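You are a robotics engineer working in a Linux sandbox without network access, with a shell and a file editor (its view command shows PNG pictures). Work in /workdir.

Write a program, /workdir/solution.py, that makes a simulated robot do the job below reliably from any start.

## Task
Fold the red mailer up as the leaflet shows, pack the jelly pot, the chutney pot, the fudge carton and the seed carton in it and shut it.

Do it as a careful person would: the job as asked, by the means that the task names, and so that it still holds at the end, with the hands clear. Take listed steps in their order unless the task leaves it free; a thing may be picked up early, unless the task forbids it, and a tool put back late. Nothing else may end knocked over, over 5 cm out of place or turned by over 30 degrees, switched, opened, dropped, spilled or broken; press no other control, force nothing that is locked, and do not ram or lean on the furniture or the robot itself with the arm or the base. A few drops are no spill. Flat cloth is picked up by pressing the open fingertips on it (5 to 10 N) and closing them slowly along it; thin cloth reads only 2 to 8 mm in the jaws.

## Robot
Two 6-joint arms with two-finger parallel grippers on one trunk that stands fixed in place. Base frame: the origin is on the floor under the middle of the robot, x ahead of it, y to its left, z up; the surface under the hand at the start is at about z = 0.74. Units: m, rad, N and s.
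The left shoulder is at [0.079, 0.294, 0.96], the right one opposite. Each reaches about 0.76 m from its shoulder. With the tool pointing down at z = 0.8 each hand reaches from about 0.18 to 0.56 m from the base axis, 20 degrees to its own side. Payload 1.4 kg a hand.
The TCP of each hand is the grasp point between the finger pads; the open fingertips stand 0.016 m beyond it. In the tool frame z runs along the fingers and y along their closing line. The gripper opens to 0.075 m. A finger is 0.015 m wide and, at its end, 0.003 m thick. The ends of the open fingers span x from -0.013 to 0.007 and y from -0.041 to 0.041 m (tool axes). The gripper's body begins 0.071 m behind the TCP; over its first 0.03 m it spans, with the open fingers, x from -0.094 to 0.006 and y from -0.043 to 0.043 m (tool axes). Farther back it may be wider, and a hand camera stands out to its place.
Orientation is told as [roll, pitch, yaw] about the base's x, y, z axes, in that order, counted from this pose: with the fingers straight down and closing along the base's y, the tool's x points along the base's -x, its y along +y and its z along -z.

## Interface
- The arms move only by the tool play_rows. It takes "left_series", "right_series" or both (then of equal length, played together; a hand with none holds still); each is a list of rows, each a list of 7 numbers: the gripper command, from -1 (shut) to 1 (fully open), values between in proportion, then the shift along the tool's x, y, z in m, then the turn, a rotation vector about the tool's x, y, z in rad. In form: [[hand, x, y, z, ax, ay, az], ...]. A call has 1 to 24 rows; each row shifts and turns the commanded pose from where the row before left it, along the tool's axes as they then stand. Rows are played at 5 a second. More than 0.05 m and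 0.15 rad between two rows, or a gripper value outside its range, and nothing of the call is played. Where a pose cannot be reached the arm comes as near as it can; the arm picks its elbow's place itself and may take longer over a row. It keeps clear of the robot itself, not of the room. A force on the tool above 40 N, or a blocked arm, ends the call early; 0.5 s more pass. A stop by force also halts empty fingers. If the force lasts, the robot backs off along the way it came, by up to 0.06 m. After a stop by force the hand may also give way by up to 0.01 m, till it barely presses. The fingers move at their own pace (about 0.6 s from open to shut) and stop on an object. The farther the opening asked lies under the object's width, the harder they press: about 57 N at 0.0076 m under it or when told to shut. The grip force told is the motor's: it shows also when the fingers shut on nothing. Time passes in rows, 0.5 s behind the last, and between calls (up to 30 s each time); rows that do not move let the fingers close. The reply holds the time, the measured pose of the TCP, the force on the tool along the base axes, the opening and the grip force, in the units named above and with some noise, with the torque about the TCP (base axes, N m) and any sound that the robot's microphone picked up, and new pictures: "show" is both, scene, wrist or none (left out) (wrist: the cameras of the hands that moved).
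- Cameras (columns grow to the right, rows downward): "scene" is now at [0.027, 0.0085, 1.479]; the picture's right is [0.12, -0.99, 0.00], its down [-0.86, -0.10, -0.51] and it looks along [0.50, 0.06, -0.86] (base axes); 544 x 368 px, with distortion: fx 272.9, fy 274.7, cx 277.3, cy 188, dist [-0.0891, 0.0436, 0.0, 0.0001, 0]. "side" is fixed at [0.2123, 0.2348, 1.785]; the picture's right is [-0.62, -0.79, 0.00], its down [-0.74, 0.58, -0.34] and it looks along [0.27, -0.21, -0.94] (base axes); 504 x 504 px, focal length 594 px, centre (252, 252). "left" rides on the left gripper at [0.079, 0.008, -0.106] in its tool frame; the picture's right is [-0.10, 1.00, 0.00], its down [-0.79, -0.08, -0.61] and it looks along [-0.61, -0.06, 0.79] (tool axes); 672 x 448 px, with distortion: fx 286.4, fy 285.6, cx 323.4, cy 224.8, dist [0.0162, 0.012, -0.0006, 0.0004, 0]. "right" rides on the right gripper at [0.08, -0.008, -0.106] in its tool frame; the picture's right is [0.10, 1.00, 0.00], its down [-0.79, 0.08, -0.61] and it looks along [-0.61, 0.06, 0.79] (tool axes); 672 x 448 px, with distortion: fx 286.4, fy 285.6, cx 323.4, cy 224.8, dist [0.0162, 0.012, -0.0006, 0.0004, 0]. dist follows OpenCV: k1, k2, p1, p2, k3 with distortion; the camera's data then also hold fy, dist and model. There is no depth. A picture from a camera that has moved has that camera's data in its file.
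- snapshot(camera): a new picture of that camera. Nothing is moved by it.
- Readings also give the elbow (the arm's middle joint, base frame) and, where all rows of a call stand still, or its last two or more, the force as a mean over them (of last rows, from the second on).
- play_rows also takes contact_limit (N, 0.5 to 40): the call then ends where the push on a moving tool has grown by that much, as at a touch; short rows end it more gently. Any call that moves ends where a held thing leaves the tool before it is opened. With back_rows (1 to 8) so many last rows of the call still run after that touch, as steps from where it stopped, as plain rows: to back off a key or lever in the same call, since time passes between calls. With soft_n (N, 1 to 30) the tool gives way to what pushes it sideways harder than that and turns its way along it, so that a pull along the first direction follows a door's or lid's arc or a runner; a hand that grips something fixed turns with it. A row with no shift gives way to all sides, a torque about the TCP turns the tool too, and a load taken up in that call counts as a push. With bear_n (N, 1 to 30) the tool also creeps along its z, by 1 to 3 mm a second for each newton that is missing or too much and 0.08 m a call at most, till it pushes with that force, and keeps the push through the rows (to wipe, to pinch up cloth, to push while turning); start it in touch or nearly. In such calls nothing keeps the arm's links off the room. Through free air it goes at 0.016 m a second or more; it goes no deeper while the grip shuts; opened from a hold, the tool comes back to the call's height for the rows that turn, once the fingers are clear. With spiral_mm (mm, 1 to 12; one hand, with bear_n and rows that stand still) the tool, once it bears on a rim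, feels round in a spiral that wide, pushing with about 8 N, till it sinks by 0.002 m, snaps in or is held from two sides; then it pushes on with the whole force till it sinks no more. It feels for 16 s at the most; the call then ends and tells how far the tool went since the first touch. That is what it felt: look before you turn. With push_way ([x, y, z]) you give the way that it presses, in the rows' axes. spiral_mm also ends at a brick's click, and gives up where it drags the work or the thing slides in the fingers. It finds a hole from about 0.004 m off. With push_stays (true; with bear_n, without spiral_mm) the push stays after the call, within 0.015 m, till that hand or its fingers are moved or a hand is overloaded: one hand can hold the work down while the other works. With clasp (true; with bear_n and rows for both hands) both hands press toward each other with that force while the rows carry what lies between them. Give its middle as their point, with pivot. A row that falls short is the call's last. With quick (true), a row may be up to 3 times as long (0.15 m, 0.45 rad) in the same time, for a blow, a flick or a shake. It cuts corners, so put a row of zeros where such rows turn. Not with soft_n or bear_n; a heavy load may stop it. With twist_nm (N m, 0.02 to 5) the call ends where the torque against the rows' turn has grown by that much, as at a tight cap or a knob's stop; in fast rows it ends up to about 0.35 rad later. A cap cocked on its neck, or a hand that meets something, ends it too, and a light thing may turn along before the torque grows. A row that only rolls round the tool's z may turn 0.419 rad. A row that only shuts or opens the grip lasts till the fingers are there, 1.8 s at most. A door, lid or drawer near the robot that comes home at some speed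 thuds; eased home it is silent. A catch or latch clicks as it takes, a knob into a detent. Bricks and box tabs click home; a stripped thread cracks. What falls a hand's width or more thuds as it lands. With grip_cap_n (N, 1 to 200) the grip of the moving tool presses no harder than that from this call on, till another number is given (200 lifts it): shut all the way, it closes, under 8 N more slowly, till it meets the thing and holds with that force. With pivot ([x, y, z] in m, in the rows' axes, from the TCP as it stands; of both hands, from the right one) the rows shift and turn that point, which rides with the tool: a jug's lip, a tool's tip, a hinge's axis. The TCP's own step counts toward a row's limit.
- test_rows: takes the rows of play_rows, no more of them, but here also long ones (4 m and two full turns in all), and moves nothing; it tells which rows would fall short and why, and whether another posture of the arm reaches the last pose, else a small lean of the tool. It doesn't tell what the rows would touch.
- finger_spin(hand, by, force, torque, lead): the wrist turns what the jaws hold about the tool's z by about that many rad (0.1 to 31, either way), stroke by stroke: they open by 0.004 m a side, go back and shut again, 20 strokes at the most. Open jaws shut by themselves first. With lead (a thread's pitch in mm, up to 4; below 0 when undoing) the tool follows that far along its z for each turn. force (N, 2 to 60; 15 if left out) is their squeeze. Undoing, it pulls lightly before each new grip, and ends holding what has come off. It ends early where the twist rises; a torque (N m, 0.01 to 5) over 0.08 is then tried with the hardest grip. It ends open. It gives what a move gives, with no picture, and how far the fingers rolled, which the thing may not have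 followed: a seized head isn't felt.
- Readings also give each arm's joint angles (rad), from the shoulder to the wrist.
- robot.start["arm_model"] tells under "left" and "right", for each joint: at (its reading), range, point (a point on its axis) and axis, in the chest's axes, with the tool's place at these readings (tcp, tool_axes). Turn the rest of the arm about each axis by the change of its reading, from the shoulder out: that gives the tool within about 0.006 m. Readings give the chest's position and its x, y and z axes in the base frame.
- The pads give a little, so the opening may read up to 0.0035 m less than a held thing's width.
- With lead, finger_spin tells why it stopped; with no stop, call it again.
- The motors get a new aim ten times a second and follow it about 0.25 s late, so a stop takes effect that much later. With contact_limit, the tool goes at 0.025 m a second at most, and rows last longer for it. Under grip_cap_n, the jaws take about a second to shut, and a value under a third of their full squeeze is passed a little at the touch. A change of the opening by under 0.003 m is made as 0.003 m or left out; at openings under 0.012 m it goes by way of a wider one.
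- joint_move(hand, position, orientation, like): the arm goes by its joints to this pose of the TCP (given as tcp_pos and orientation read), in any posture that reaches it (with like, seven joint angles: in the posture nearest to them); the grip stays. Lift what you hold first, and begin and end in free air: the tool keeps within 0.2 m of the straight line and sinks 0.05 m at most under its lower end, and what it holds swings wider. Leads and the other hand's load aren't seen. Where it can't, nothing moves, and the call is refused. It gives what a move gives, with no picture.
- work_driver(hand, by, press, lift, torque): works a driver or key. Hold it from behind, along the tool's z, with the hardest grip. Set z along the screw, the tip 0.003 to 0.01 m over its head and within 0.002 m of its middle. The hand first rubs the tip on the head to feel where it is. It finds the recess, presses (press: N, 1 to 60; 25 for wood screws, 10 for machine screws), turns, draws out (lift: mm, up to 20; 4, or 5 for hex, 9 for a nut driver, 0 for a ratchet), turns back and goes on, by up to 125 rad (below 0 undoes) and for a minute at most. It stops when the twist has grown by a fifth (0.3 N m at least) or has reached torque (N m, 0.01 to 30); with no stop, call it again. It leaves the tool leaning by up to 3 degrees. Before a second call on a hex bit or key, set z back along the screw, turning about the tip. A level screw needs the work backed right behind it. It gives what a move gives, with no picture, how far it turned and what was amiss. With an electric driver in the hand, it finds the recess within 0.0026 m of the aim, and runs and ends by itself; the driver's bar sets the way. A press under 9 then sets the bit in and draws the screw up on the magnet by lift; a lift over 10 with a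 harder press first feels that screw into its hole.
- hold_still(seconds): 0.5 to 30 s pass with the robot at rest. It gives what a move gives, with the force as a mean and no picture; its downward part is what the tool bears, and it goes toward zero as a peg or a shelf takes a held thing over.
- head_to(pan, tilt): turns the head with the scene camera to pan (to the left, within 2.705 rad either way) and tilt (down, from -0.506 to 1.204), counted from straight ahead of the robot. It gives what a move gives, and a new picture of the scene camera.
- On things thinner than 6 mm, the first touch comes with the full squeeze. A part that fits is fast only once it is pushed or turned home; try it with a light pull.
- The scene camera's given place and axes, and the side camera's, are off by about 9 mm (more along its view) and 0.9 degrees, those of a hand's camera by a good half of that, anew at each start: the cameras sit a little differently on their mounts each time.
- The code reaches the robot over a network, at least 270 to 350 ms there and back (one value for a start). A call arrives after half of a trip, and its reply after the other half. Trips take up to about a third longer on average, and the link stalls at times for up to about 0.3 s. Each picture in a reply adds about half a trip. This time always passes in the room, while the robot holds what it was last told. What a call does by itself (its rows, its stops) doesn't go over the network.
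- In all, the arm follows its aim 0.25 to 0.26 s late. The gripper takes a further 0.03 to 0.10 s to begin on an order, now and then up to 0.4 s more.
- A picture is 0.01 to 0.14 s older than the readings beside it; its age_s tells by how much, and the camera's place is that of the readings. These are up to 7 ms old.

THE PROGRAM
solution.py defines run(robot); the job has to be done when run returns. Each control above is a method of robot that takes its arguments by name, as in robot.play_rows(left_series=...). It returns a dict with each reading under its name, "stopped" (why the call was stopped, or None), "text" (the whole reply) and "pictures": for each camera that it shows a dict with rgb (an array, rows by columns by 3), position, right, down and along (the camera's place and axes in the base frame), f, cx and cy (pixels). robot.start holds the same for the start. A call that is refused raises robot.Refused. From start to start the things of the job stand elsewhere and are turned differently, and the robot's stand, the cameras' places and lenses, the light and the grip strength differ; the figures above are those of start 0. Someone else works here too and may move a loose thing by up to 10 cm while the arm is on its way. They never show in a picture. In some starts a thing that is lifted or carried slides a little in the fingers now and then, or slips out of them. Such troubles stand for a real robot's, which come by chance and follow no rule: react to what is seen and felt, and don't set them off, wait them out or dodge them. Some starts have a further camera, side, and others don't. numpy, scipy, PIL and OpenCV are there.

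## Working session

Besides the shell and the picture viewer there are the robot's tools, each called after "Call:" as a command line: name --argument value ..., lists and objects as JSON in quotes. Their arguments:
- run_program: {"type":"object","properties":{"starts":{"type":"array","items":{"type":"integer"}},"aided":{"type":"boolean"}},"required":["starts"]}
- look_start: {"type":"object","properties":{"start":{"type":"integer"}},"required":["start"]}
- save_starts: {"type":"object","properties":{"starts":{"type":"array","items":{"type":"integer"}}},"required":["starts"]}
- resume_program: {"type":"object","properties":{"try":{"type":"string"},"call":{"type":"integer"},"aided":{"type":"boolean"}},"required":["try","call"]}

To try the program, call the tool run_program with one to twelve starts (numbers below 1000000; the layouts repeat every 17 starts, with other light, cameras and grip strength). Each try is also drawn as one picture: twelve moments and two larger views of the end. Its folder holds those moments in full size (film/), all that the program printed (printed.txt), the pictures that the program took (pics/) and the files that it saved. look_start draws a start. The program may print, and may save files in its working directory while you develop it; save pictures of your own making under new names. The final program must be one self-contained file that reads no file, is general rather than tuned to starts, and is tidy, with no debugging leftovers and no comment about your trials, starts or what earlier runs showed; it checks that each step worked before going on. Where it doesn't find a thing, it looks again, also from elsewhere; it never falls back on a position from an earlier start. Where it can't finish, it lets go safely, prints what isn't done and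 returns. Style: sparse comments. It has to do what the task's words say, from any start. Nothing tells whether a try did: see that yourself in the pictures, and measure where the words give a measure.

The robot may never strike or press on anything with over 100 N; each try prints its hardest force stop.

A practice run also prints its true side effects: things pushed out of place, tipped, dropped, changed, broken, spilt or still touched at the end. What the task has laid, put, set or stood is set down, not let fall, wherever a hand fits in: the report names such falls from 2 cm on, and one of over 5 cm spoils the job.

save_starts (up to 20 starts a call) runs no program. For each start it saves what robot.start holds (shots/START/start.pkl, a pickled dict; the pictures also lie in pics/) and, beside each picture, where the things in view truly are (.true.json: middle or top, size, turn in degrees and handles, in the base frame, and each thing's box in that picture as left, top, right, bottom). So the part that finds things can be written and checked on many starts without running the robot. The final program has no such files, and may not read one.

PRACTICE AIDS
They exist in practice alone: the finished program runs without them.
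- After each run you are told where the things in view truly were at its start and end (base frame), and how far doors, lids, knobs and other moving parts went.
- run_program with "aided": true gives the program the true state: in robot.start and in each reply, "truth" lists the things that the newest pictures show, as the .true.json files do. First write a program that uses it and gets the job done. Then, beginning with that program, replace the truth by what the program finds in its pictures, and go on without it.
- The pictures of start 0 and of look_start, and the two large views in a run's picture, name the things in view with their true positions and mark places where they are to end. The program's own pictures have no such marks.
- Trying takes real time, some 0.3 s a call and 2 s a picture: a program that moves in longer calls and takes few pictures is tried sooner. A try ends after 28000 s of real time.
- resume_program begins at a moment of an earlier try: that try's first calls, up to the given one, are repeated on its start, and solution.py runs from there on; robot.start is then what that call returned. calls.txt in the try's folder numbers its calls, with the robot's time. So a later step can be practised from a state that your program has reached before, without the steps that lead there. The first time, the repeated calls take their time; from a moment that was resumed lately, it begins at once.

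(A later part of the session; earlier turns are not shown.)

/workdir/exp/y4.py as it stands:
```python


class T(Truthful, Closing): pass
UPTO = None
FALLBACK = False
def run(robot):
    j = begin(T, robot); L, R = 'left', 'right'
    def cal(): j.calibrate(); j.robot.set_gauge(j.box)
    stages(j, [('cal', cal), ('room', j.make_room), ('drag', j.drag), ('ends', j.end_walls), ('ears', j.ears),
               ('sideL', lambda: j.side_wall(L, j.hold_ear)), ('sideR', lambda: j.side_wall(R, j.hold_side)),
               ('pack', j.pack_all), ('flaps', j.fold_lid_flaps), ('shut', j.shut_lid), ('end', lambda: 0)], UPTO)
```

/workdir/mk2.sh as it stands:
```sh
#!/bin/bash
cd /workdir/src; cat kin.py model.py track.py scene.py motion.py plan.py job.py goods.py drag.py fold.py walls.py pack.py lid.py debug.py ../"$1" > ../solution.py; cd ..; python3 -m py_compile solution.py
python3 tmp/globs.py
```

View /workdir/tmp/a.png

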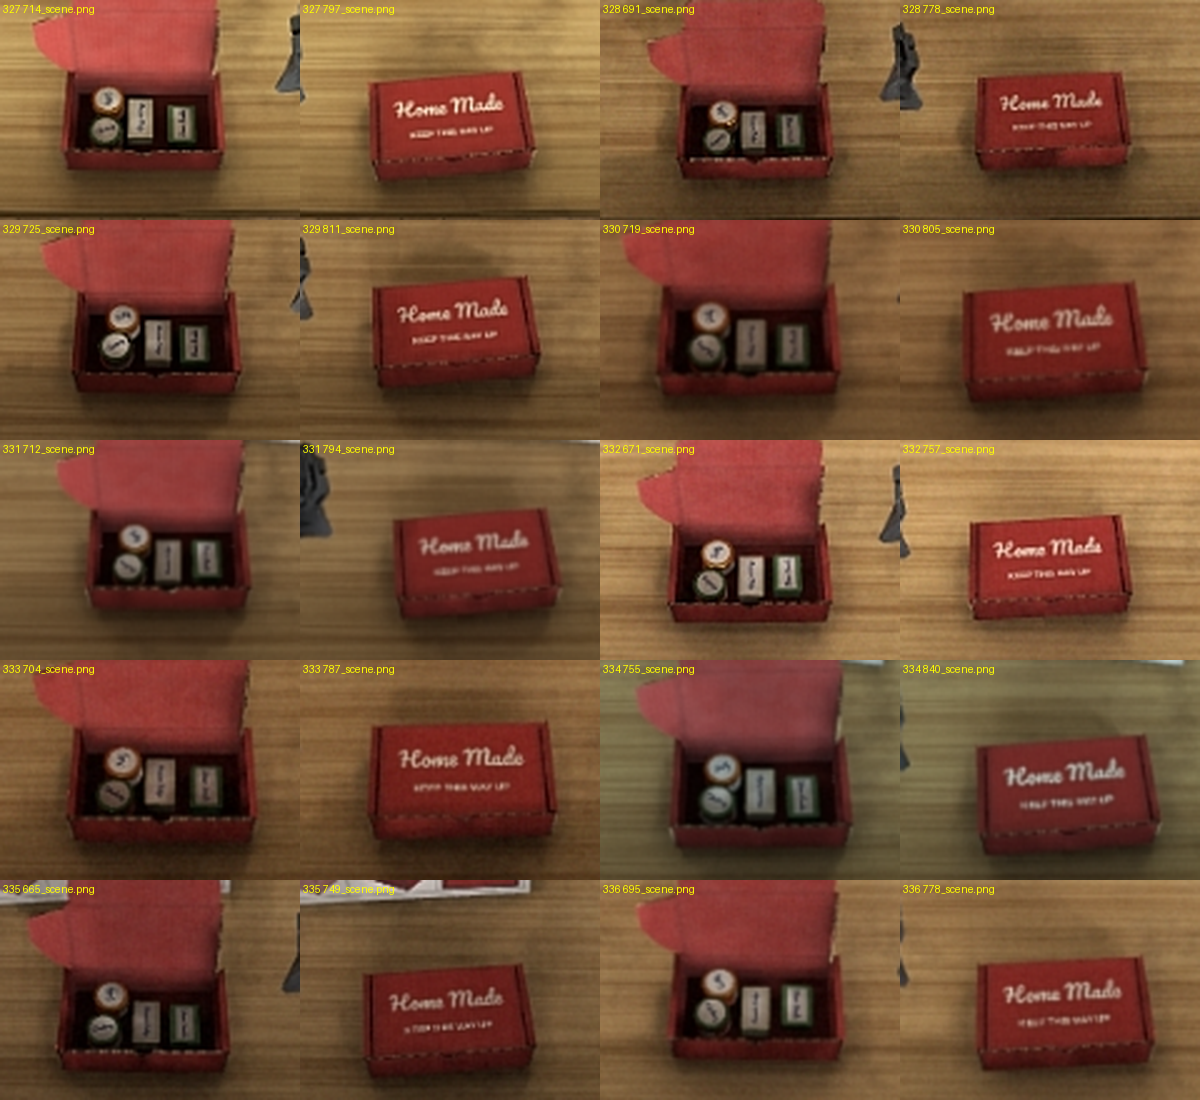

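```bash
cd /workdir && sed -i "s/^UPTO = .*/UPTO = 'sideR'/" exp/y4.py; ./mk2.sh exp/y4.py; cat tmp/seats.py; ls runs/094_start331/pics | grep png | sed 's/.png//' | sort -n | awk -F_ '$1>400 && $1<620' | tr '\n' ' '; grep -v '^no way\| ok ' tmp/mc.out | cut -c1-250; grep -c ' ok ' tmp/mc.out
```

```text
undefined globals []
import re,glob,sys,pickle
exec(open('/workdir/dev.py').read())
rows=[]
for d in sorted(glob.glob('/workdir/runs/0[6789][0-9]_*')):
    run=d.split('/')[-1]
    if run[:3]<sys.argv[1] or not os.path.exists(d+'/log.txt'): continue
    txt=open(d+'/log.txt').read(); ss=re.findall(r'#(\d+) seated ([lr])\[(.*?)\] F\[(.*?)\].*?M\[(.*?)\]',txt)
    if not ss: continue
    st={x['n']:x['T'] for x in unpickle(d+'/state.pkl')}; last=max(st)
    for n,h,p,F,M in ss:
        n=int(n); s='left' if h=='l' else 'right'; p,F,M=[np.array(x.split(),float) for x in (p,F,M)]
        g=lambda k: st[k].get(f'red mailer {s} wall top',{}).get('now',-1)
        sq=[int(k) for k in re.findall(rf'#(\d+) dragged {h}',txt) if int(k)<n][-1]
        rows.append((abs(p[0]-M[0]),f"{run[:3]} {run[9:]} {h} u {abs(p[0]):.0f} true-u {abs(p[0]-M[0]):.0f} z {p[2]:.0f} F {F[2]:.0f} | dragged {g(sq):.1f} before {g(n-3):.1f} after {g(n):.1f} end {g(last):.1f}"))
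for _,r in sorted(rows): print(r)
416_scene 417_left 418_right 423_scene 424_right 431_scene 432_right 438_scene 439_left 440_right 446_scene 447_left 448_right 450_scene 451_left 452_right 466_scene 467_left 468_right 470_scene 471_left 472_right 479_scene 480_left 481_right 483_scene 484_left 485_right 492_scene 493_left 494_right 499_scene 500_left 502_scene 504_scene 505_left 511_scene 512_left 520_scene 521_left 522_right 524_scene 525_left 526_right 540_scene 541_left 542_right 544_scene 545_left 546_right 553_scene 554_left 555_right 557_scene 558_left 559_right 566_scene 567_left 568_right 573_scene 578_scene 579_right 591_scene 592_scene 594_left 598_left 605_scene 612_left 615_scene 617_left 92
```

Call:
run_program --starts '[331,334]' --aided true

```text
start 331: the program ran to its end; ended at 1025 s after 520 calls; force stops 0; side effects: gift mailer left side is still touched; gift mailer left inner is still touched; picture: runs/095_start331/film.png
truly, at the start (base frame, m): red mailer middle [0.421, 0.074, 0.741], turned -48.0 degrees; jelly pot middle [0.365, 0.292, 0.756], turned -144.0 degrees; red mailer inside top [0.424, 0.077, 0.743], turned -48.0 degrees; chutney pot middle [0.322, 0.499, 0.756], turned 95.0 degrees; fudge carton middle [0.319, -0.263, 0.75], turned -34.0 degrees; seed carton middle [0.497, -0.318, 0.749], turned -112.0 degrees; red mailer front wall middle [0.356, 0.016, 0.741], turned to 0.0 degrees (shut 90.0, open 0.0); red mailer right front ear middle [0.44, -0.078, 0.741], turned to -0.0 degrees (shut 90.0, open 0.0); red mailer left back ear middle [0.402, 0.226, 0.741], turned to 0.0 degrees (shut 90.0, open 0.0); red mailer left wall top middle [0.312, 0.197, 0.741], turned to 0.0 degrees (shut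 90.0, open 0.0); red mailer left outer wall middle [0.333, 0.173, 0.741], turned to -0.0 degrees (shut 90.0, open 0.0); red mailer left inner wall middle [0.29, 0.221, 0.741], turned to 0.0 degrees (shut 90.0, open 0.0); red mailer left lid wing middle [0.477, 0.276, 0.741], turned to 0.0 degrees (shut 90.0, open 0.0); red mailer left front ear middle [0.273, 0.111, 0.741], turned to -0.0 degrees (shut 90.0, open 0.0); red mailer back wall middle [0.487, 0.133, 0.741], turned to -0.0 degrees (shut 90.0, open 0.0); red mailer right outer wall middle [0.51, -0.025, 0.741], turned to -0.0 degrees (shut 90.0, open 0.0)
truly, at the end (base frame, m): red mailer middle [0.459, 0.007, 0.741], turned -88.0 degrees; jelly pot middle [0.434, 0.447, 0.756], turned -120.0 degrees; red mailer inside top [0.463, 0.007, 0.743], turned -88.0 degrees; fudge carton middle [0.3, -0.526, 0.75], turned -43.0 degrees; seed carton middle [0.402, -0.454, 0.749], turned 156.0 degrees; red mailer left front ear middle [0.423, 0.106, 0.769], turned to 89.6 degrees (shut 90.0, open 0.0); red mailer left wall top middle [0.456, 0.107, 0.799], turned to 93.9 degrees (shut 90.0, open 0.0); red mailer left outer wall middle [0.456, 0.11, 0.771], turned to 89.9 degrees (shut 90.0, open 0.0); red mailer left inner wall middle [0.456, 0.104, 0.77], turned to 86.6 degrees (shut 90.0, open 0.0); red mailer left back ear middle [0.489, 0.108, 0.769], turned to 89.6 degrees (shut 90.0, open 0.0); red mailer right wall top middle [0.463, -0.093, 0.799], turned to 93.6 degrees (shut 90.0, open 0.0); red mailer right inner wall middle [0.462, -0.089, 0.771], turned to 85.7 degrees (shut 90.0, open 0.0); red mailer right outer wall middle [0.463, -0.097, 0.771], turned to 89.5 degrees (shut 90.0, open 0.0);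 red mailer right lid wing middle [0.537, -0.104, 0.856], turned to 0.2 degrees (shut 90.0, open 0.0); red mailer right back ear middle [0.496, -0.092, 0.769], turned to 89.5 degrees (shut 90.0, open 0.0); red mailer front wall middle [0.4, 0.005, 0.77], turned to 89.3 degrees (shut 90.0, open 0.0)
truly, parts that move: red mailer front wall turns from 90 (shut) to 0 (open) degrees: 0 at the start, 0 to 144.1 on the way, 89.3 at the end; red mailer right front ear turns from 90 (shut) to 0 (open) degrees: -0 at the start, -21.7 to 167 on the way, 89.5 at the end; red mailer left back ear turns from 90 (shut) to 0 (open) degrees: 0 at the start, -6.5 to 150.8 on the way, 89.6 at the end; red mailer left wall top turns from 90 (shut) to 0 (open) degrees: 0 at the start, 0 to 98.2 on the way, 93.9 at the end; red mailer left outer wall turns from 90 (shut) to 0 (open) degrees: -0 at the start, -0 to 90.4 on the way, 89.9 at the end; red mailer left inner wall turns from 90 (shut) to 0 (open) degrees: 0 at the start, 0 to 106.7 on the way, 86.6 at the end; red mailer left lid wing turns from 90 (shut) to 0 (open) degrees: 0 at the start, 0 to 0.2 on the way, 0.1 at the end; red mailer left front ear turns from 90 (shut) to 0 (open) degrees: -0 at the start, -21.7 to 168 on the way, 89.6 at the end
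cal@1 room@58 drag@112 ends@126 ears@245 sideL@385 sideR@462 | again [] wrong [165, 169, 494] t 1023 real 1402 front=89 back=90 lid=-14 fearR=90 bearR=90 outerR=90 topR=94 innerR=86 fearL=90 bearL=90 outerL=90 topL=94 innerL=87

start 334: the program ran to its end; ended at 1023 s after 561 calls; force stops 0; side effects: gift mailer left side is still touched; gift mailer left inner is still touched; picture: runs/095_start334/film.png
truly, at the start (base frame, m): red mailer middle [0.336, 0.114, 0.741], turned -88.0 degrees; jelly pot middle [0.248, 0.305, 0.756], turned -34.0 degrees; red mailer inside top [0.34, 0.114, 0.743], turned -88.0 degrees; chutney pot middle [0.571, 0.255, 0.756], turned -123.0 degrees; fudge carton middle [0.343, -0.198, 0.75], turned 40.0 degrees; seed carton middle [0.302, -0.301, 0.749], turned -172.0 degrees; red mailer left outer wall middle [0.331, 0.247, 0.741], turned to -0.0 degrees (shut 90.0, open 0.0); red mailer left wall top middle [0.33, 0.279, 0.741], turned to 0.0 degrees (shut 90.0, open 0.0); red mailer left front ear middle [0.244, 0.237, 0.741], turned to -0.0 degrees (shut 90.0, open 0.0); red mailer left inner wall middle [0.328, 0.311, 0.741], turned to 0.0 degrees (shut 90.0, open 0.0); red mailer left back ear middle [0.418, 0.244, 0.741], turned to 0.0 degrees (shut 90.0, open 0.0); red mailer front wall middle [0.248, 0.111, 0.741], turned to 0.0 degrees (shut 90.0, open 0.0); red mailer back wall middle [0.424, 0.118, 0.741], turned to -0.0 degrees (shut 90.0, open 0.0); red mailer right front ear middle [0.254, -0.015, 0.741], turned to -0.0 degrees (shut 90.0, open 0.0); red mailer right wall top middle [0.342, -0.05, 0.741], turned to 0.0 degrees (shut 90.0, open 0.0); red mailer right outer wall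 middle [0.341, -0.018, 0.741], turned to -0.0 degrees (shut 90.0, open 0.0)
truly, at the end (base frame, m): red mailer middle [0.44, 0.024, 0.742], turned -88.0 degrees; jelly pot middle [0.324, 0.473, 0.756], turned -27.0 degrees; red mailer inside top [0.444, 0.025, 0.744], turned -88.0 degrees; chutney pot middle [0.454, 0.473, 0.756], turned -95.0 degrees; red mailer left outer wall middle [0.436, 0.127, 0.772], turned to 90.0 degrees (shut 90.0, open 0.0); red mailer left inner wall middle [0.436, 0.121, 0.772], turned to 87.0 degrees (shut 90.0, open 0.0); red mailer left front ear middle [0.403, 0.123, 0.771], turned to 89.6 degrees (shut 90.0, open 0.0); red mailer left wall top middle [0.436, 0.124, 0.801], turned to 93.6 degrees (shut 90.0, open 0.0); red mailer left back ear middle [0.469, 0.126, 0.771], turned to 89.6 degrees (shut 90.0, open 0.0); red mailer right wall top middle [0.444, -0.076, 0.799], turned to 93.7 degrees (shut 90.0, open 0.0); red mailer right lid wing middle [0.518, -0.087, 0.856], turned to 0.3 degrees (shut 90.0, open 0.0); red mailer right inner wall middle [0.444, -0.072, 0.771], turned to 85.6 degrees (shut 90.0, open 0.0); red mailer right outer wall middle [0.444, -0.079, 0.771], turned to 89.5 degrees (shut 90.0, open 0.0); red mailer right front ear middle [0.411, -0.077, 0.77], turned to 89.5 degrees (shut 90.0, open 0.0); red mailer front wall middle [0.381, 0.022, 0.771], turned to 89.3 degrees (shut 90.0, open 0.0); red mailer left lid wing middle [0.509, 0.14, 0.858], turned to -1.3 degrees (shut 90.0, open 0.0)
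truly, parts that move: red mailer left outer wall turns from 90 (shut) to 0 (open) degrees: -0 at the start, -0 to 90.4 on the way, 90 at the end; red mailer left wall top turns from 90 (shut) to 0 (open) degrees: 0 at the start, 0 to 99.1 on the way, 93.6 at the end; red mailer left front ear turns from 90 (shut) to 0 (open) degrees: -0 at the start, -27.9 to 166.9 on the way, 89.6 at the end; red mailer left inner wall turns from 90 (shut) to 0 (open) degrees: 0 at the start, 0 to 108.5 on the way, 87 at the end; red mailer left back ear turns from 90 (shut) to 0 (open) degrees: 0 at the start, -8 to 152.2 on the way, 89.6 at the end; red mailer front wall turns from 90 (shut) to 0 (open) degrees: 0 at the start, 0 to 146.9 on the way, 89.3 at the end; red mailer back wall turns from 90 (shut) to 0 (open) degrees: -0 at the start, -0 to 139.9 on the way, 90 at the end; red mailer right front ear turns from 90 (shut) to 0 (open) degrees: -0 at the start, -27.9 to 167.5 on the way, 89.5 at the end
cal@1 room@58 drag@148 ends@168 ears@290 sideL@435 sideR@502 | again [] wrong [209, 213, 237, 245, 249, 255, 267, 272, 289] t 1022 real 1363 front=89 back=90 lid=-14 fearR=90 bearR=90 outerR=90 topR=94 innerR=86 fearL=90 bearL=90 outerL=90 topL=94 innerL=87
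```

```bash
cd /workdir && awk '$1>=385 && $1<=545 {printf "%s:%s%s ", $1, int($2), substr($4,1,1)}' runs/094_start331/calls.txt; echo; cat runs/094_start331/pics/479_scene.json | head -c 600; echo; ./lg 095_start331 sideL | cut -c1-170 | head -60; python3 tmp/seats.py 072 | tail -100 | awk 'NR<=8 || NR>38' | head -40
```

```text
385:788s 386:789s 387:795p 388:797p 389:799p 390:804p 391:804s 392:805s 393:806p 394:807p 395:809p 396:810p 397:813p 398:815p 399:816s 400:816s 401:823p 402:825p 403:828p 404:832h 405:834p 406:835s 407:835s 408:836s 409:840p 410:841p 411:844p 412:846p 413:849p 414:849s 415:850s 416:850s 417:854p 418:855s 419:855s 420:856s 421:860p 422:862p 423:864p 424:865p 425:867p 426:868p 427:869p 428:871p 429:872p 430:875p 431:878h 432:880p 433:882p 434:882s 435:883s 436:883s 437:895p 438:895s 439:896s 440:896s 441:898p 442:899p 443:900p 444:903p 445:905h 446:907p 447:907s 448:908s 449:908s 450:911p 451:911s 452:912s 453:912s 454:914p 455:915p 456:916p 457:919p 458:921h 459:923p 460:924s 461:924s 462:925s 463:933p 464:935p 465:940p 466:945p 467:945s 468:946s 469:951p 470:952s 471:957p 472:958s 473:958s 474:960p 475:961p 476:963p 477:964p 478:967p 479:967s 480:968s 481:973p 482:974p 483:976p 484:977p 485:980p 486:981p 487:983p 488:984s 489:984s 490:985s 491:989p 492:989s 493:990s 494:990s 495:998p 496:1000p 497:1001p 498:1003p 499:1004p 500:1006p 501:1007p 502:1009p 503:1010p 504:1013p 505:1016h 506:1018p 507:1020p 508:1021s 509:1021s 510:1022s 511:1027p 512:1028s 513:1028s 514:1029s 515:1030p 516:1032p 517:1033p 518:1036p 519:1038h 520:1040p 521:1040s 522:1041s 523:1042s 524:1044p 525:1044s 526:1045s 527:1046s 528:1047p 529:1048p 530:1050p 531:1053p 532:1054h 533:1057p 534:1057s 535:1058s 536:1058s 537:1061p 538:1063p 539:1068p 540:1074p 541:1074s 542:1076p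 543:1077p 544:1083p 545:1085p 
{"position": [0.0306, 0.0001, 1.482], "right": [0.0006, -1.0, 0.0], "down": [-0.841, -0.0005, -0.541], "along": [0.541, 0.0003, -0.841], "f": 240.1, "cx": 277.3, "cy": 188.0, "fy": 241.7, "dist": [-0.0891, 0.0436, 0.0, 0.0001, 0], "model": "radial", "age_s": 0.033}
== sideL@385
 look#391 d[1 0] y0.1 sh0.71 0s 
#396 pinch r[102 34 41] F[-0.1 0.7 -0.8] g2 | M[2 1 2] y-1 t0 | front=86 fearL=100
#397 ear held r[103 23 30] F[0.1 -1.3 -7.8] g2 | M[2 2 2] | back=90
 look#399 d[0 3] y0.4 sh0.65 0s 
#403 leant l[71 143 187] F[0.3 1.6 -1.4] g0 r[100 17 30] F[0.1 -0.9 -8.6] g2 | M[0 -3 2] y-1 t0 | lid=-34 tuck=-2
 look#407 d[0 1] y0.9 sh0.68 1s 
#410 tipped l[-244 0 12] F[-0 0.1 -0.5] g0 r[107 19 37] F[-0.1 -1.1 2.1] g2 | M[4 -3 13] y-2 t5 | back=88 lid=-17 bearR=89 outerR=3
#412 down l[-205 1 10] F[0.3 -0.1 -0.5] g0 r[103 21 30] F[-0.1 -2.2 -6.6] g2 | M[4 1 2] y-1 t0 | back=90 outerR=1 outerL=9 topL=5 innerL=4
 look#415 d[-0 3] y0.6 sh0.57 0s 
 look#419 d[1 0] y1.1 sh0.59 5s 
#419 upright l[-124 3 89] F[2.1 0.9 -1.5] g40 | M[-1 0 2] y-1 t0 | bearR=91 outerL=86 topL=6 innerL=6
#420 rolled l[-88 -3 34] F[-1.1 -1 -1.8] g40 |  fearL=90 outerL=88 topL=98 innerL=34
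#421 deep l[-92 -1 17] F[0 -0.1 -2.1] g28 |  innerL=60
#422 squeeze 0.028 l[-92 -1 17] F[0.1 0.4 -0.4] g28 |  
 >>#423 ['stopped in row 2 (left hand): the held thing left the tool; the commanded pose is now the measured one']
#424 squeeze 0.022 l[-96 1 17] F[0.7 0.2 -1.1] g22 | M[-1 2 2] y-2 t0 | topL=80 innerL=85
#425 squeeze 0.016 l[-98 2 17] F[1.5 0.9 -3.2] g15 | M[0 3 2] y-2 t0 | topL=73 innerL=99
#426 squeeze 0.011 l[-98 1 17] F[1.2 1.2 -3.6] g14 | M[0 3 2] y-2 t0 | topL=72 innerL=102
#427 squeeze 0 l[-105 0 17] F[1.3 1 -3.9] g9 | M[-4 2 2] y-1 t1 | topL=74 innerL=107
#428 squeeze 0 l[-105 0 17] F[0.3 0.5 -1.6] g8 | M[-4 2 2] y-1 t0 | outerL=90 topL=75 innerL=105
 >>#429 ['heard: click, click']
#430 dragged l[-106 1 9] F[-0.6 4.6 -15.9] g9 | M[-4 2 2] y-1 t0 | topL=80 innerL=100
 look#435 d[1 3] y0.0 sh0.55 1s topL=80-19 innerL=99-35 fearL=90+13 
#435 let go l[-101 -42 75] F[-0.1 -0.4 0.6] g32 | M[-1 -3 2] | 
 look#439 d[1 2] y1.8 sh0.53 0s fearL=90+12 
#443 press l[-95 -47 19] F[-2 -0.2 -3.8] g0 | M[-6 -3 1] y-2 t0 | front=88 bearR=88
#444 seated l[-95 -47 19] F[-2 -0.2 -4.1] g0 | M[-6 -3 1] y-2 t0 | 
 look#448 d[2 4] y1.0 sh0.51 1s fearL=90+14 outerL=90+8 
 look#452 d[2 2] y1.5 sh0.59 0s fearL=90+15 
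#456 press l[-90 -12 56] F[-0.5 -0.4 -18.6] g0 | M[-2 -2 1] y-1 t0 | topL=95 innerL=86
#457 seated l[-90 -12 56] F[-0.4 -0.4 -18.7] g0 | M[-2 -2 1] y-1 t0 | 
 look#461 d[2 4] y1.2 sh0.54 1s topL=94-8 innerL=86+8 fearL=90+14 outerL=90+8 
== sideR@462
 look#468 d[-0 2] y0.3 sh0.71 3s topL=93-7 innerL=86+8 
 look#470 d[0 3] y0.3 sh0.77 0s 
 look#473 d[-2 1] y0.7 sh0.76 0s topL=93-7 innerL=86+8 
#478 pinch l[-100 -11 30] F[-0.5 -0.8 -5.6] g9 | M[2 -1 2] y-1 t0 | lid=-14 bearR=91
 look#480 d[1 1] y-0.1 sh0.60 0s topL=94-8 innerL=87+7 
#485 tipped l[-109 -17 36] F[0.1 0.3 0.5] g9 r[244 0 10] F[0.4 -0 0.6] g0 | M[-7 -7 13] y0 t5 | 
#487 down l[-106 -16 31] F[0.3 -0.2 -6.6] g9 r[207 -2 8] F[-0.1 -0.1 0.7] g0 | M[-7 -4 2] | outerR=6 topR=3 innerR=3
 look#490 d[-0 2] y0.5 sh0.53 0s topL=94-8 innerL=86+8 
 look#494 d[-0 0] y0.7 sh0.45 4s innerR=6-13 topL=94-8 innerL=86+8 outerR=85-24 WRONG
#494 upright r[123 -3 89] F[-0.9 -0.1 -0.5] g40 | M[0 0 1] y-1 t0 | outerR=85 topR=6 innerR=6
#495 rolled r[86 -4 33] F[1.1 -1 -2.2] g39 | M[0 0 1] y-1 t0 | fearR=94 outerR=90 topR=99 innerR=34
#496 deep r[90 -2 16] F[-0 -0.1 -2.4] g28 | M[0 0 1] y-1 t0 | fearR=93 innerR=59
#497 squeeze 0.028 r[92 -1 16] F[-0.1 0.2 -0 ] g28 | M[0 0 1] y-1 t0 | 
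#498 squeeze 0.022 r[96 0 18] F[-0.5 0.7 -1.3] g22 | M[-1 1 1] y-1 t0 | fearR=90 topR=73 innerR=100
#499 squeeze 0.016 r[96 0 17] F[0.1 -0.5 0.7] g16 | M[-1 1 1] y-1 t0 | 
#500 squeeze 0.011 r[96 0 17] F[0.1 0.1 -0.4] g15 | M[-1 1 1] y-1 t0 | 
#501 squeeze 0 r[106 -1 17] F[-1 -0.1 -1 ] g9 | M[5 -1 1] y-1 t0 | innerR=108
#502 squeeze 0 r[105 0 16] F[-0.2 -0.1 -0 ] g8 | M[5 -1 1] y-1 t0 | innerR=106
 >>#503 ['heard: click, click']
#504 dragged r[106 0 7] F[0.8 3.1 -13.3] g9 | M[5 -1 1] y-1 t0 | topR=81 innerR=99
 look#509 d[-2 1] y0.1 sh0.58 1s topL=94-8 innerL=87+7 fearR=90+13 topR=81-15 
#509 let go r[105 -35 71] F[0.2 -1.5 3.2] g32 | M[2 -1 1] | 
 look#513 d[-1 0] y0.4 sh0.64 0s topL=94-8 innerL=87+7 fearR=90+13 
#515 press r[91 -13 56] F[0.3 -0.7 -17.5] g0 |  topR=95 innerR=86
#516 seated r[91 -13 56] F[0.3 -0.6 -18.1] g0 |  
 look#520 d[0 1] y0.1 sh0.60 1s innerR=86+8 topL=94-8 innerL=87+7 topR=94-8 
073 242 l u 88 true-u 86 z 11 F -3 | dragged 81.4 before 80.4 after 83.1 end 92.0
095 331 l u 90 true-u 88 z 56 F -19 | dragged 80.4 before 80.5 after 94.8 end 93.9
073 234 l u 90 true-u 89 z 56 F -18 | dragged 80.4 before 80.3 after 94.3 end 91.6
073 237 r u 88 true-u 89 z 58 F -18 | dragged 81.2 before 81.1 after 94.9 end 93.2
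095 331 l u 95 true-u 89 z 19 F -4 | dragged 80.4 before 80.3 after 80.5 end 93.9
073 235 r u 90 true-u 90 z 56 F -19 | dragged 81.8 before 81.6 after 94.9 end 93.0
073 239 l u 90 true-u 90 z 58 F -18 | dragged 80.3 before 80.6 after 94.8 end 91.8
073 241 l u 91 true-u 90 z 56 F -17 | dragged 80.1 before 80.1 after 94.9 end 92.0
072 218 r u 95 true-u 95 z 60 F -20 | dragged 81.2 before 81.1 after 84.0 end 84.1
072 227 r u 96 true-u 95 z 58 F -21 | dragged 81.2 before 81.1 after 87.0 end 87.0
072 229 l u 94 true-u 95 z 59 F -20 | dragged 81.0 before 80.9 after 85.0 end 85.1
072 210 l u 97 true-u 96 z 59 F -17 | dragged 81.7 before 81.4 after 94.9 end 91.7
072 226 l u 97 true-u 96 z 60 F -19 | dragged 80.5 before 80.4 after 84.3 end 84.6
072 226 r u 96 true-u 96 z 60 F -20 | dragged 81.3 before 81.3 after 86.3 end 86.4
072 227 l u 96 true-u 96 z 60 F -20 | dragged 82.1 before 81.9 after 94.5 end 91.6
072 228 r u 98 true-u 97 z 59 F -18 | dragged 82.0 before 81.9 after 81.9 end 82.2
072 229 r u 96 true-u 97 z 59 F -19 | dragged 81.8 before 81.7 after 81.7 end 82.0
072 230 l u 98 true-u 98 z 64 F -21 | dragged 80.4 before 79.9 after 80.0 end 80.0
072 230 r u 96 true-u 98 z 60 F -20 | dragged 81.5 before 81.3 after 82.2 end 82.4
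072 225 l u 98 true-u 99 z 60 F -19 | dragged 81.7 before 81.7 after 81.8 end 82.3
072 210 r u 97 true-u 100 z 57 F -18 | dragged 81.1 before 81.0 after 81.0 end 81.3
```

```bash
cd /workdir && cat src/walls.py && tail -3 tmp/mc.out; pgrep -f mc.py
```

```text
def side_of(hand):
    """With the lid away from the robot: the sign of u on this hand's side, and that side's letter."""
    return (-1, 'L') if hand == 'left' else (1, 'R')


def slant(s, lean, forward):
    """Fingers that come from the mailer's side s and from its front, by these angles."""
    return -s * U * np.tan(np.radians(lean)) + V * np.tan(np.radians(forward)) - UP


def from_behind(stroke, angle):
    """A stroke from the last of its stages on that is well short of a flap at this angle."""
    return stroke[max(0, sum(stage[0] < angle - 32 and angle > 30 for stage in stroke) - 1):]


# A stroke at an ear: its angle, and the slant of the fingers there.
BACK_EAR_OUT = ((-25, 48, 0), (5, 48, 0), (30, 48, 10), (60, 48, 25), (80, 48, 40), (95, 48, 45))
BACK_EAR_IN = ((20, 45, 35), (45, 40, 32), (70, 35, 28), (90, 30, 28), (112, 25, 28), (133, 20, 28), (152, 20, 28))
FRONT_EAR = ((-45, 30, 15), (-20, 30, 15), (0, 30, 15), (22, 30, 12), (45, 30, 8), (68, 28, 5),
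             (90, 25, 3), (112, 22, 0), (133, 20, 0), (152, 20, 0))
# The stroke at an inner wall: its bend, where along it the finger pushes, how hard, and the hand's tilt, opening and slant.
ROLL = ((22, .008, 3, 42, .055, 32), (45, .01, 3, 40, .06, 38), (68, .008, 3, 35, .06, 42),
        (90, .003, 3, 30, .058, 42), (112, 0, 4, 18, .049, 40), (135, -.002, 6, 6, .04, 35))

HOME = vec(.405, 0, TABLE)


class Walls(Folding):
    """Turns the ears in and rolls the side walls over them, with the lid away from the robot."""

    def pinch(self, hand, part, tip, along, camera, force=6, gap=.045):
        """Takes hold of an upright part from above and presses the mailer down by it."""
        if self.holds.get(OTHER[hand]) in ('front', 'ear'):
            self.aside(OTHER[hand])
        self.approach(hand, lambda: (*self.pose(tip + UP * .05, along, camera), gap))
        a, at = self.arms, self.pose(tip, along, camera)
        a.move(hand, self.pose(tip + UP * .045, along, camera))
        a.settle(hand)
        a.move(hand, at, step=.02)
        self.holds[hand] = part
        a.move(hand, *[(*at, g) for g in (.012, .012, 0, 0, 0)], self.finger(hand, tip, along, camera, -UP * force))
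        say(self, 'pinch', [hand])  #D
        self.check_hold(hand)

    def check_hold(self, hand):
        if not .0008 < self.arms.opening(hand) < .013:
            raise Mishap(f'the {hand} hand has no hold')

    def hold_front(self, hand):
        s, _ = side_of(hand)
        if self.holds.get(hand) != 'front':
            u, z, lean, gap = (.048, .04, 45, .03) if self.packed else (.055, .027, 33, .045)
            self.pinch(hand, 'front', vec(s * u, -.0605, z), slant(s, lean, 0), s * U, 6.5, gap)
            self.look()

    def hold_ear(self, hand):
        """Takes a back ear and stands the back wall upright by it; a leaning wall's ear would block the side wall."""
        s, letter = side_of(hand)

        def grip(back):
            tip, _ = self.on_panel('bear' + letter, (s * .136, .087, CARD / 2), back=back, **{'bear' + letter: 90})
            return tip, rx(back - 90) @ slant(s, 0, 49), -V

        if self.holds.get(hand) != 'ear':
            self.turn_in(hand, 'bear')
            self.aside(OTHER[hand])
            self.pinch(hand, 'ear', *grip(min(self.box.ang['back'], 82)), force=0)
            self.arms.move(hand, self.finger(hand, *grip(89.3), -UP * 9.5), step=.01, turn=.06)
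            say(self, 'ear held', [hand])  #D
            self.look(dict(back=88))
        if self.box.ang['back'] + self.box.ang['lid'] > 84:
            self.lean_lid(OTHER[hand])

    def hold_side(self, hand):
        if self.holds.get(hand) != 'side':
            self.pinch(hand, 'side', vec(side_of(hand)[0] * .0995, -.01, .032), slant(0, 0, 28), -V, force=8)
            self.look()

    def turn(self):
        """Takes the mailer by its front wall and turns its lid away from the robot."""
        a, hand = self.arms, 'left' if cd(self.box.yaw) > 0 else 'right'
        s, _ = side_of(hand)
        tip, turn, way = vec(0, -.061, .027), (slant(s, 18, 0), s * U), []
        self.aside()
        self.pinch(hand, 'front', tip, *turn, force=0)
        m = self.box
        for f in np.linspace(0, 1, 9):
            self.box = m.moved(*(HOME - m.o)[:2] * f ** 3, f * wrap(-90 - m.yaw, 180))
            way.append(self.pose(tip + UP * .002, *turn))
        try:
            a.move(hand, *way, self.pose(tip, *turn), turn=.08)
        finally:
            closing = a.pose(hand)[1] @ way[0][1].T
            yaw = m.yaw + np.degrees(np.arctan2(closing[1, 0], closing[0, 0]))
            self.box = Mailer((*(a.point(hand) - rz(yaw) @ tip)[:2], TABLE), yaw, m.ang)
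        say(self, 'turned', [hand])  #D
        self.aside()

    def face_robot(self, within=.02, **angles):
        def there():
            return np.linalg.norm((self.box.o - HOME)[:2] * (1, .6)) < within and abs(wrap(self.box.yaw + 90, 180)) < 400 * within

        self.until(there, self.turn, 'the mailer does not come into place', angles)

    def keep_in_place(self, within=.03):
        if not self.holds:
            self.face_robot(within)

    def ear(self, hand, name, camera, stroke, seconds):
        a, (s, _), t = self.arms, side_of(hand), 1 if name[0] == 'b' else -1
        self.keep_in_place()
        self.hold_front(OTHER[hand])
        stages = [(angle, slant(s, lean, forward), camera) for angle, lean, forward in from_behind(stroke, self.box.ang[name])]

        def beside(stage, r, z):
            return self.at_flap(hand, name, (s * (.1 + r), t * (.059 + z)), *stage)

        self.travel(hand, beside(stages[0], .08, .05))
        a.move(hand, beside(stages[0], .075, .025), beside(stages[0], .035, .025))
        a.settle(hand)
        self.bend(hand, name, (s * .135, t * .084), 1.7, stages[1:], seconds)
        last = springing(stages)[0]
        p, R, _ = beside(last, .075, .06)
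        a.move(hand, beside(last, .06, .035), (p, R), (p + self.box.R @ vec(s * .035, 0, .01), R), step=.02)

    def turn_in(self, hand, ear):
        s, letter = side_of(hand)
        name = ear + letter
        strokes = dict(bear=[(36, -V, BACK_EAR_OUT, 2), (76, s * U, BACK_EAR_IN, 5)], fear=[(76, s * U, FRONT_EAR, 5)])
        for least, camera, stroke, seconds in strokes[ear]:
            self.fold(name, least, lambda: self.ear(hand, name, camera, stroke, seconds), {name: .57 * stroke[-1][0]})

    def ears(self):
        self.known['front'] = 88
        self.face_robot(back=77, fearL=-14, fearR=-14)
        for hand in ('right', 'left'):
            self.turn_in(hand, 'bear')
            self.turn_in(hand, 'fear')

    def lean_lid(self, hand):
        """Leans the lid back, out of the way of the side flaps. It pushes near the held ear, or the mailer would swing."""
        a, (s, _), yaw = self.arms, side_of(hand), self.box.yaw

        def at(angle, r=.152):
            u = -s * min(.068, .085 + angle / 300)
            return self.finger(hand, vec(u, .0575 + r * sd(angle), .06 + r * cd(angle)), slant(s, 54, 17), s * U - V / 4)

        self.travel(hand, at(-25, .165))
        a.move(hand, *[at(x) for x in (-12, -5, 8, 23, 38)], step=.02)
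        self.wait(3)
        say(self, 'leant')  #D
        a.move(hand, at(20), at(0), at(-25, .165), step=.025)
        self.look(dict(lid=-14))
        swing = abs(wrap(self.box.yaw - yaw, 180))
        if swing > 12:
            self.box.ang['bear' + side_of(OTHER[hand])[1]] = 90 - .57 * swing
            raise Mishap('the mailer has swung round')
        if self.box.ang['back'] + self.box.ang['lid'] > 87:
            raise Mishap('the lid does not lean back')

    def tipped(self, pose, out, angle):
        """A holding hand's pose with the mailer's side `out` raised by that angle."""
        m = self.box
        turn, pivot = rotv(m.R @ np.cross(out, UP) * np.radians(angle)), m.world(-out * .16)
        return pivot + turn @ (pose[0] - pivot) + UP * .004, turn @ pose[1]

    def bent(self, letter):
        return max(0, self.box.ang['top' + letter] + self.box.ang['inner' + letter])

    def inner_finger(self, hand, tip, tilt, gap, force=0 * U, forward=28):
        return self.pushing(hand, self.pad(side_of(hand)[0] * U, -V, tip, tilt, gap, forward, -1), tip, force)

    def raise_side(self, hand):
        """Stands a side flap up. The holding hand tips the mailer a little, so that a finger gets under the flap."""
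        a, holder, (s, letter) = self.arms, OTHER[hand], side_of(hand)
        out, bent = s * U, self.bent(letter)

        def low(u, z=.011):
            return self.inner_finger(hand, out * u + UP * z, 48, 0, forward=10)

        self.travel(hand, low(.25, .04))
        a.move(hand, low(.245))
        a.settle(hand)
        if self.box.ang['outer' + letter] < 18:
            down, level = a.aim[holder], a.pose(holder)
            a.move(holder, level, *[self.tipped(level, out, 5.5)] * 2, step=.01)
            say(self, 'tipped')  #D
            try:
                a.move(hand, low(.205), step=.012)
            finally:
                a.move(holder, level, down, step=.01)
            say(self, 'down')  #D
            self.look({'outer' + letter: 7})
        a.move(hand, *[self.inner_finger(hand, behind(out, .103, .1 - bent / 4000, x * (1 + bent / 270), .005), 48 - x / 20, x / 90 * .04,
                                         1.3 * (UP * cd(x) - out * sd(x)), 10 + x / 5) for x in range(15, 91, 15)], step=.012)
        self.look({'outer' + letter: 85, **({} if bent > 15 else {'top' + letter: 8, 'inner' + letter: 7})})
        say(self, 'upright', [hand])  #D

    def raise_side_again(self, hand):
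        """Stands up a side wall that has sprung open."""
        s, letter = side_of(hand)

        def at(angle, r=.05, force=0.):
            tip = behind(s * U, .103, r, angle, .003)
            pose = self.pad(s * U, -V, tip, min(55, 69 - .45 * angle), OPEN, 10 + angle / 5)
            return self.pushing(hand, pose, tip, force * (UP * cd(angle) - s * U * sd(angle)))

        start = min(self.box.ang['outer' + letter], 50) - 10
        p, R, gap = at(start)
        self.travel(hand, (p - R[:, 2] * .07, R, gap))
        self.arms.move(hand, *[at(start + f * (90 - start), force=3.5 * f) for f in np.linspace(0, 1, 5)], step=.012)
        self.look({'outer' + letter: 90})
        say(self, 'upright', [hand])  #D

    def roll_side(self, hand):
        """Rolls the inner wall over with one finger, squeezes it against the outer wall and strokes it down. True if the two met."""
        a, (s, letter) = self.arms, side_of(hand)
        out, bent = s * U, self.bent(letter)

        def rolled(bend, v, push, tilt, gap, forward):
            tip = (out * (.103 - .0068 * sd(bend / 2) - .038 * sd(bend) + .003 * cd(bend)) + V * v
                   + UP * (.0597 + .0068 * cd(bend / 2) + .038 * cd(bend) + .003 * sd(bend)))
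            return self.inner_finger(hand, tip, tilt, gap, -push * UP * sd(bend) - out * max(push * cd(bend), 3.5 * (bent > 50)), forward)

        def astride(z, tilt, gap, force=0 * U):
            tip = out * .1045 + UP * z
            return self.pushing(hand, self.pad(out, -V, tip, tilt, gap, 28), tip, force)

        a.move(hand, *[rolled(*stage) for stage in ROLL if stage[0] > min(bent - 25, 80)], step=.008)
        say(self, 'rolled', [hand])  #D
        for down in (3, 6, 9):
            a.move(hand, astride(.024, 0, .032, -UP * down), *[astride(.016, 0, .028, -UP * down)] * 2, step=.006)
            say(self, 'deep', [hand])  #D
            u, _, z = self.box.local(a.point(hand))
            if z < .018 and s * u < .11:
                break
        else:
            raise Mishap('the inner wall does not go down')
        self.holds[hand], clicks = 'side', a.clicks
        squeeze = [astride(.014, tilt, gap) for tilt, gap in ((0, .028), (4, .022), (9, .016), (9, .011), (4, 0), (0, 0))]
        for _ in range(3):
            for pose in squeeze:
                a.move(hand, pose, pose, grip_cap_n=200)
                say(self, f'squeeze {pose[2]}', [hand])  #D
            p, R = a.pose(hand)
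            with suppress(Mishap):
                a.move(hand, *[(*loaded(hand, p, R, p, self.box.R @ unit(slant(0, 0, 18)) * 22), 0)] * 3, step=.008, grip_cap_n=10)
            self.wait(2)
            say(self, 'dragged', [hand])  #D
            if a.clicks > clicks or not .005 < a.opening(hand) < .012:
                break
            squeeze = [(*a.pose(hand), gap) for gap in (0, .014)] + [astride(.022, 0, gap) for gap in (.014, .014, 0, 0)]
        squeezed = .005 < a.opening(hand) < .012
        self.let_go(hand, .075)
        return squeezed

    def seat(self, hand):
        """Presses the tabs home. True if the wall's top bore the push."""
        s, _ = side_of(hand)
        self.press(hand, vec(s * .0915, -.008, .0625), slant(s, 5, 8), s * U, force=21)
        self.wait(1)
        say(self, 'seated', [hand])  #D
        height = self.box.local(self.arms.point(hand))[2]
        self.let_go(hand, .1 - height)
        return height > .05

    def side_wall(self, hand, hold):
        a, (_, letter) = self.arms, side_of(hand)
        clicks, presses, names = a.clicks, [], [panel + letter for panel in ('outer', 'top', 'inner')]
        shut, sprung = dict(zip(names, (90, 82, 98))), dict(zip(names, (58, 38, 66)))

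        def stands():
            return a.clicks > clicks or (names[1] in self.known and self.box.ang[names[0]] > 74)

        def locked():
            return stands() and (sum(presses) > 1 or a.clicks > clicks and (any(presses) or len(presses) > 1))

        def roll():
            self.keep_in_place()
            hold(OTHER[hand])
            if not stands():
                if names[1] in self.known:
                    del self.known[names[1]], self.known[names[2]]
                    self.look(sprung)
                lift, least = (self.raise_side, 48) if self.bent(letter) < 60 else (self.raise_side_again, 72)
                lift(hand)
                if self.box.ang[names[0]] < least or abs(self.box.local(a.point(hand))[0]) > .143:
                    raise Mishap('the side flap has not come up')
                squeezed = self.roll_side(hand)
                self.look(shut, sprung)
                if squeezed and self.box.ang[names[0]] > 74:
                    self.known.update(zip(names[1:], (86, 94)))
                say(self, 'let go', [hand])  #D
            if stands():
                self.box.ang.update(shut)
                presses.append(self.seat(hand))

        self.until(locked, roll, 'a side wall does not lock', shut, sprung, tries=7)
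        self.known.update(zip(names, (89.6, 86, 94)), **dict.fromkeys(('front', 'back', 'fear' + letter, 'bear' + letter), 89.4))

    def side_walls(self):
        self.side_wall('left', self.hold_ear)
        self.side_wall('right', self.hold_side)
142 ok parks 2 drags 2 cpu 35   []
no way aside left
143 ok parks 3 drags 1 cpu 38   []
19844
```

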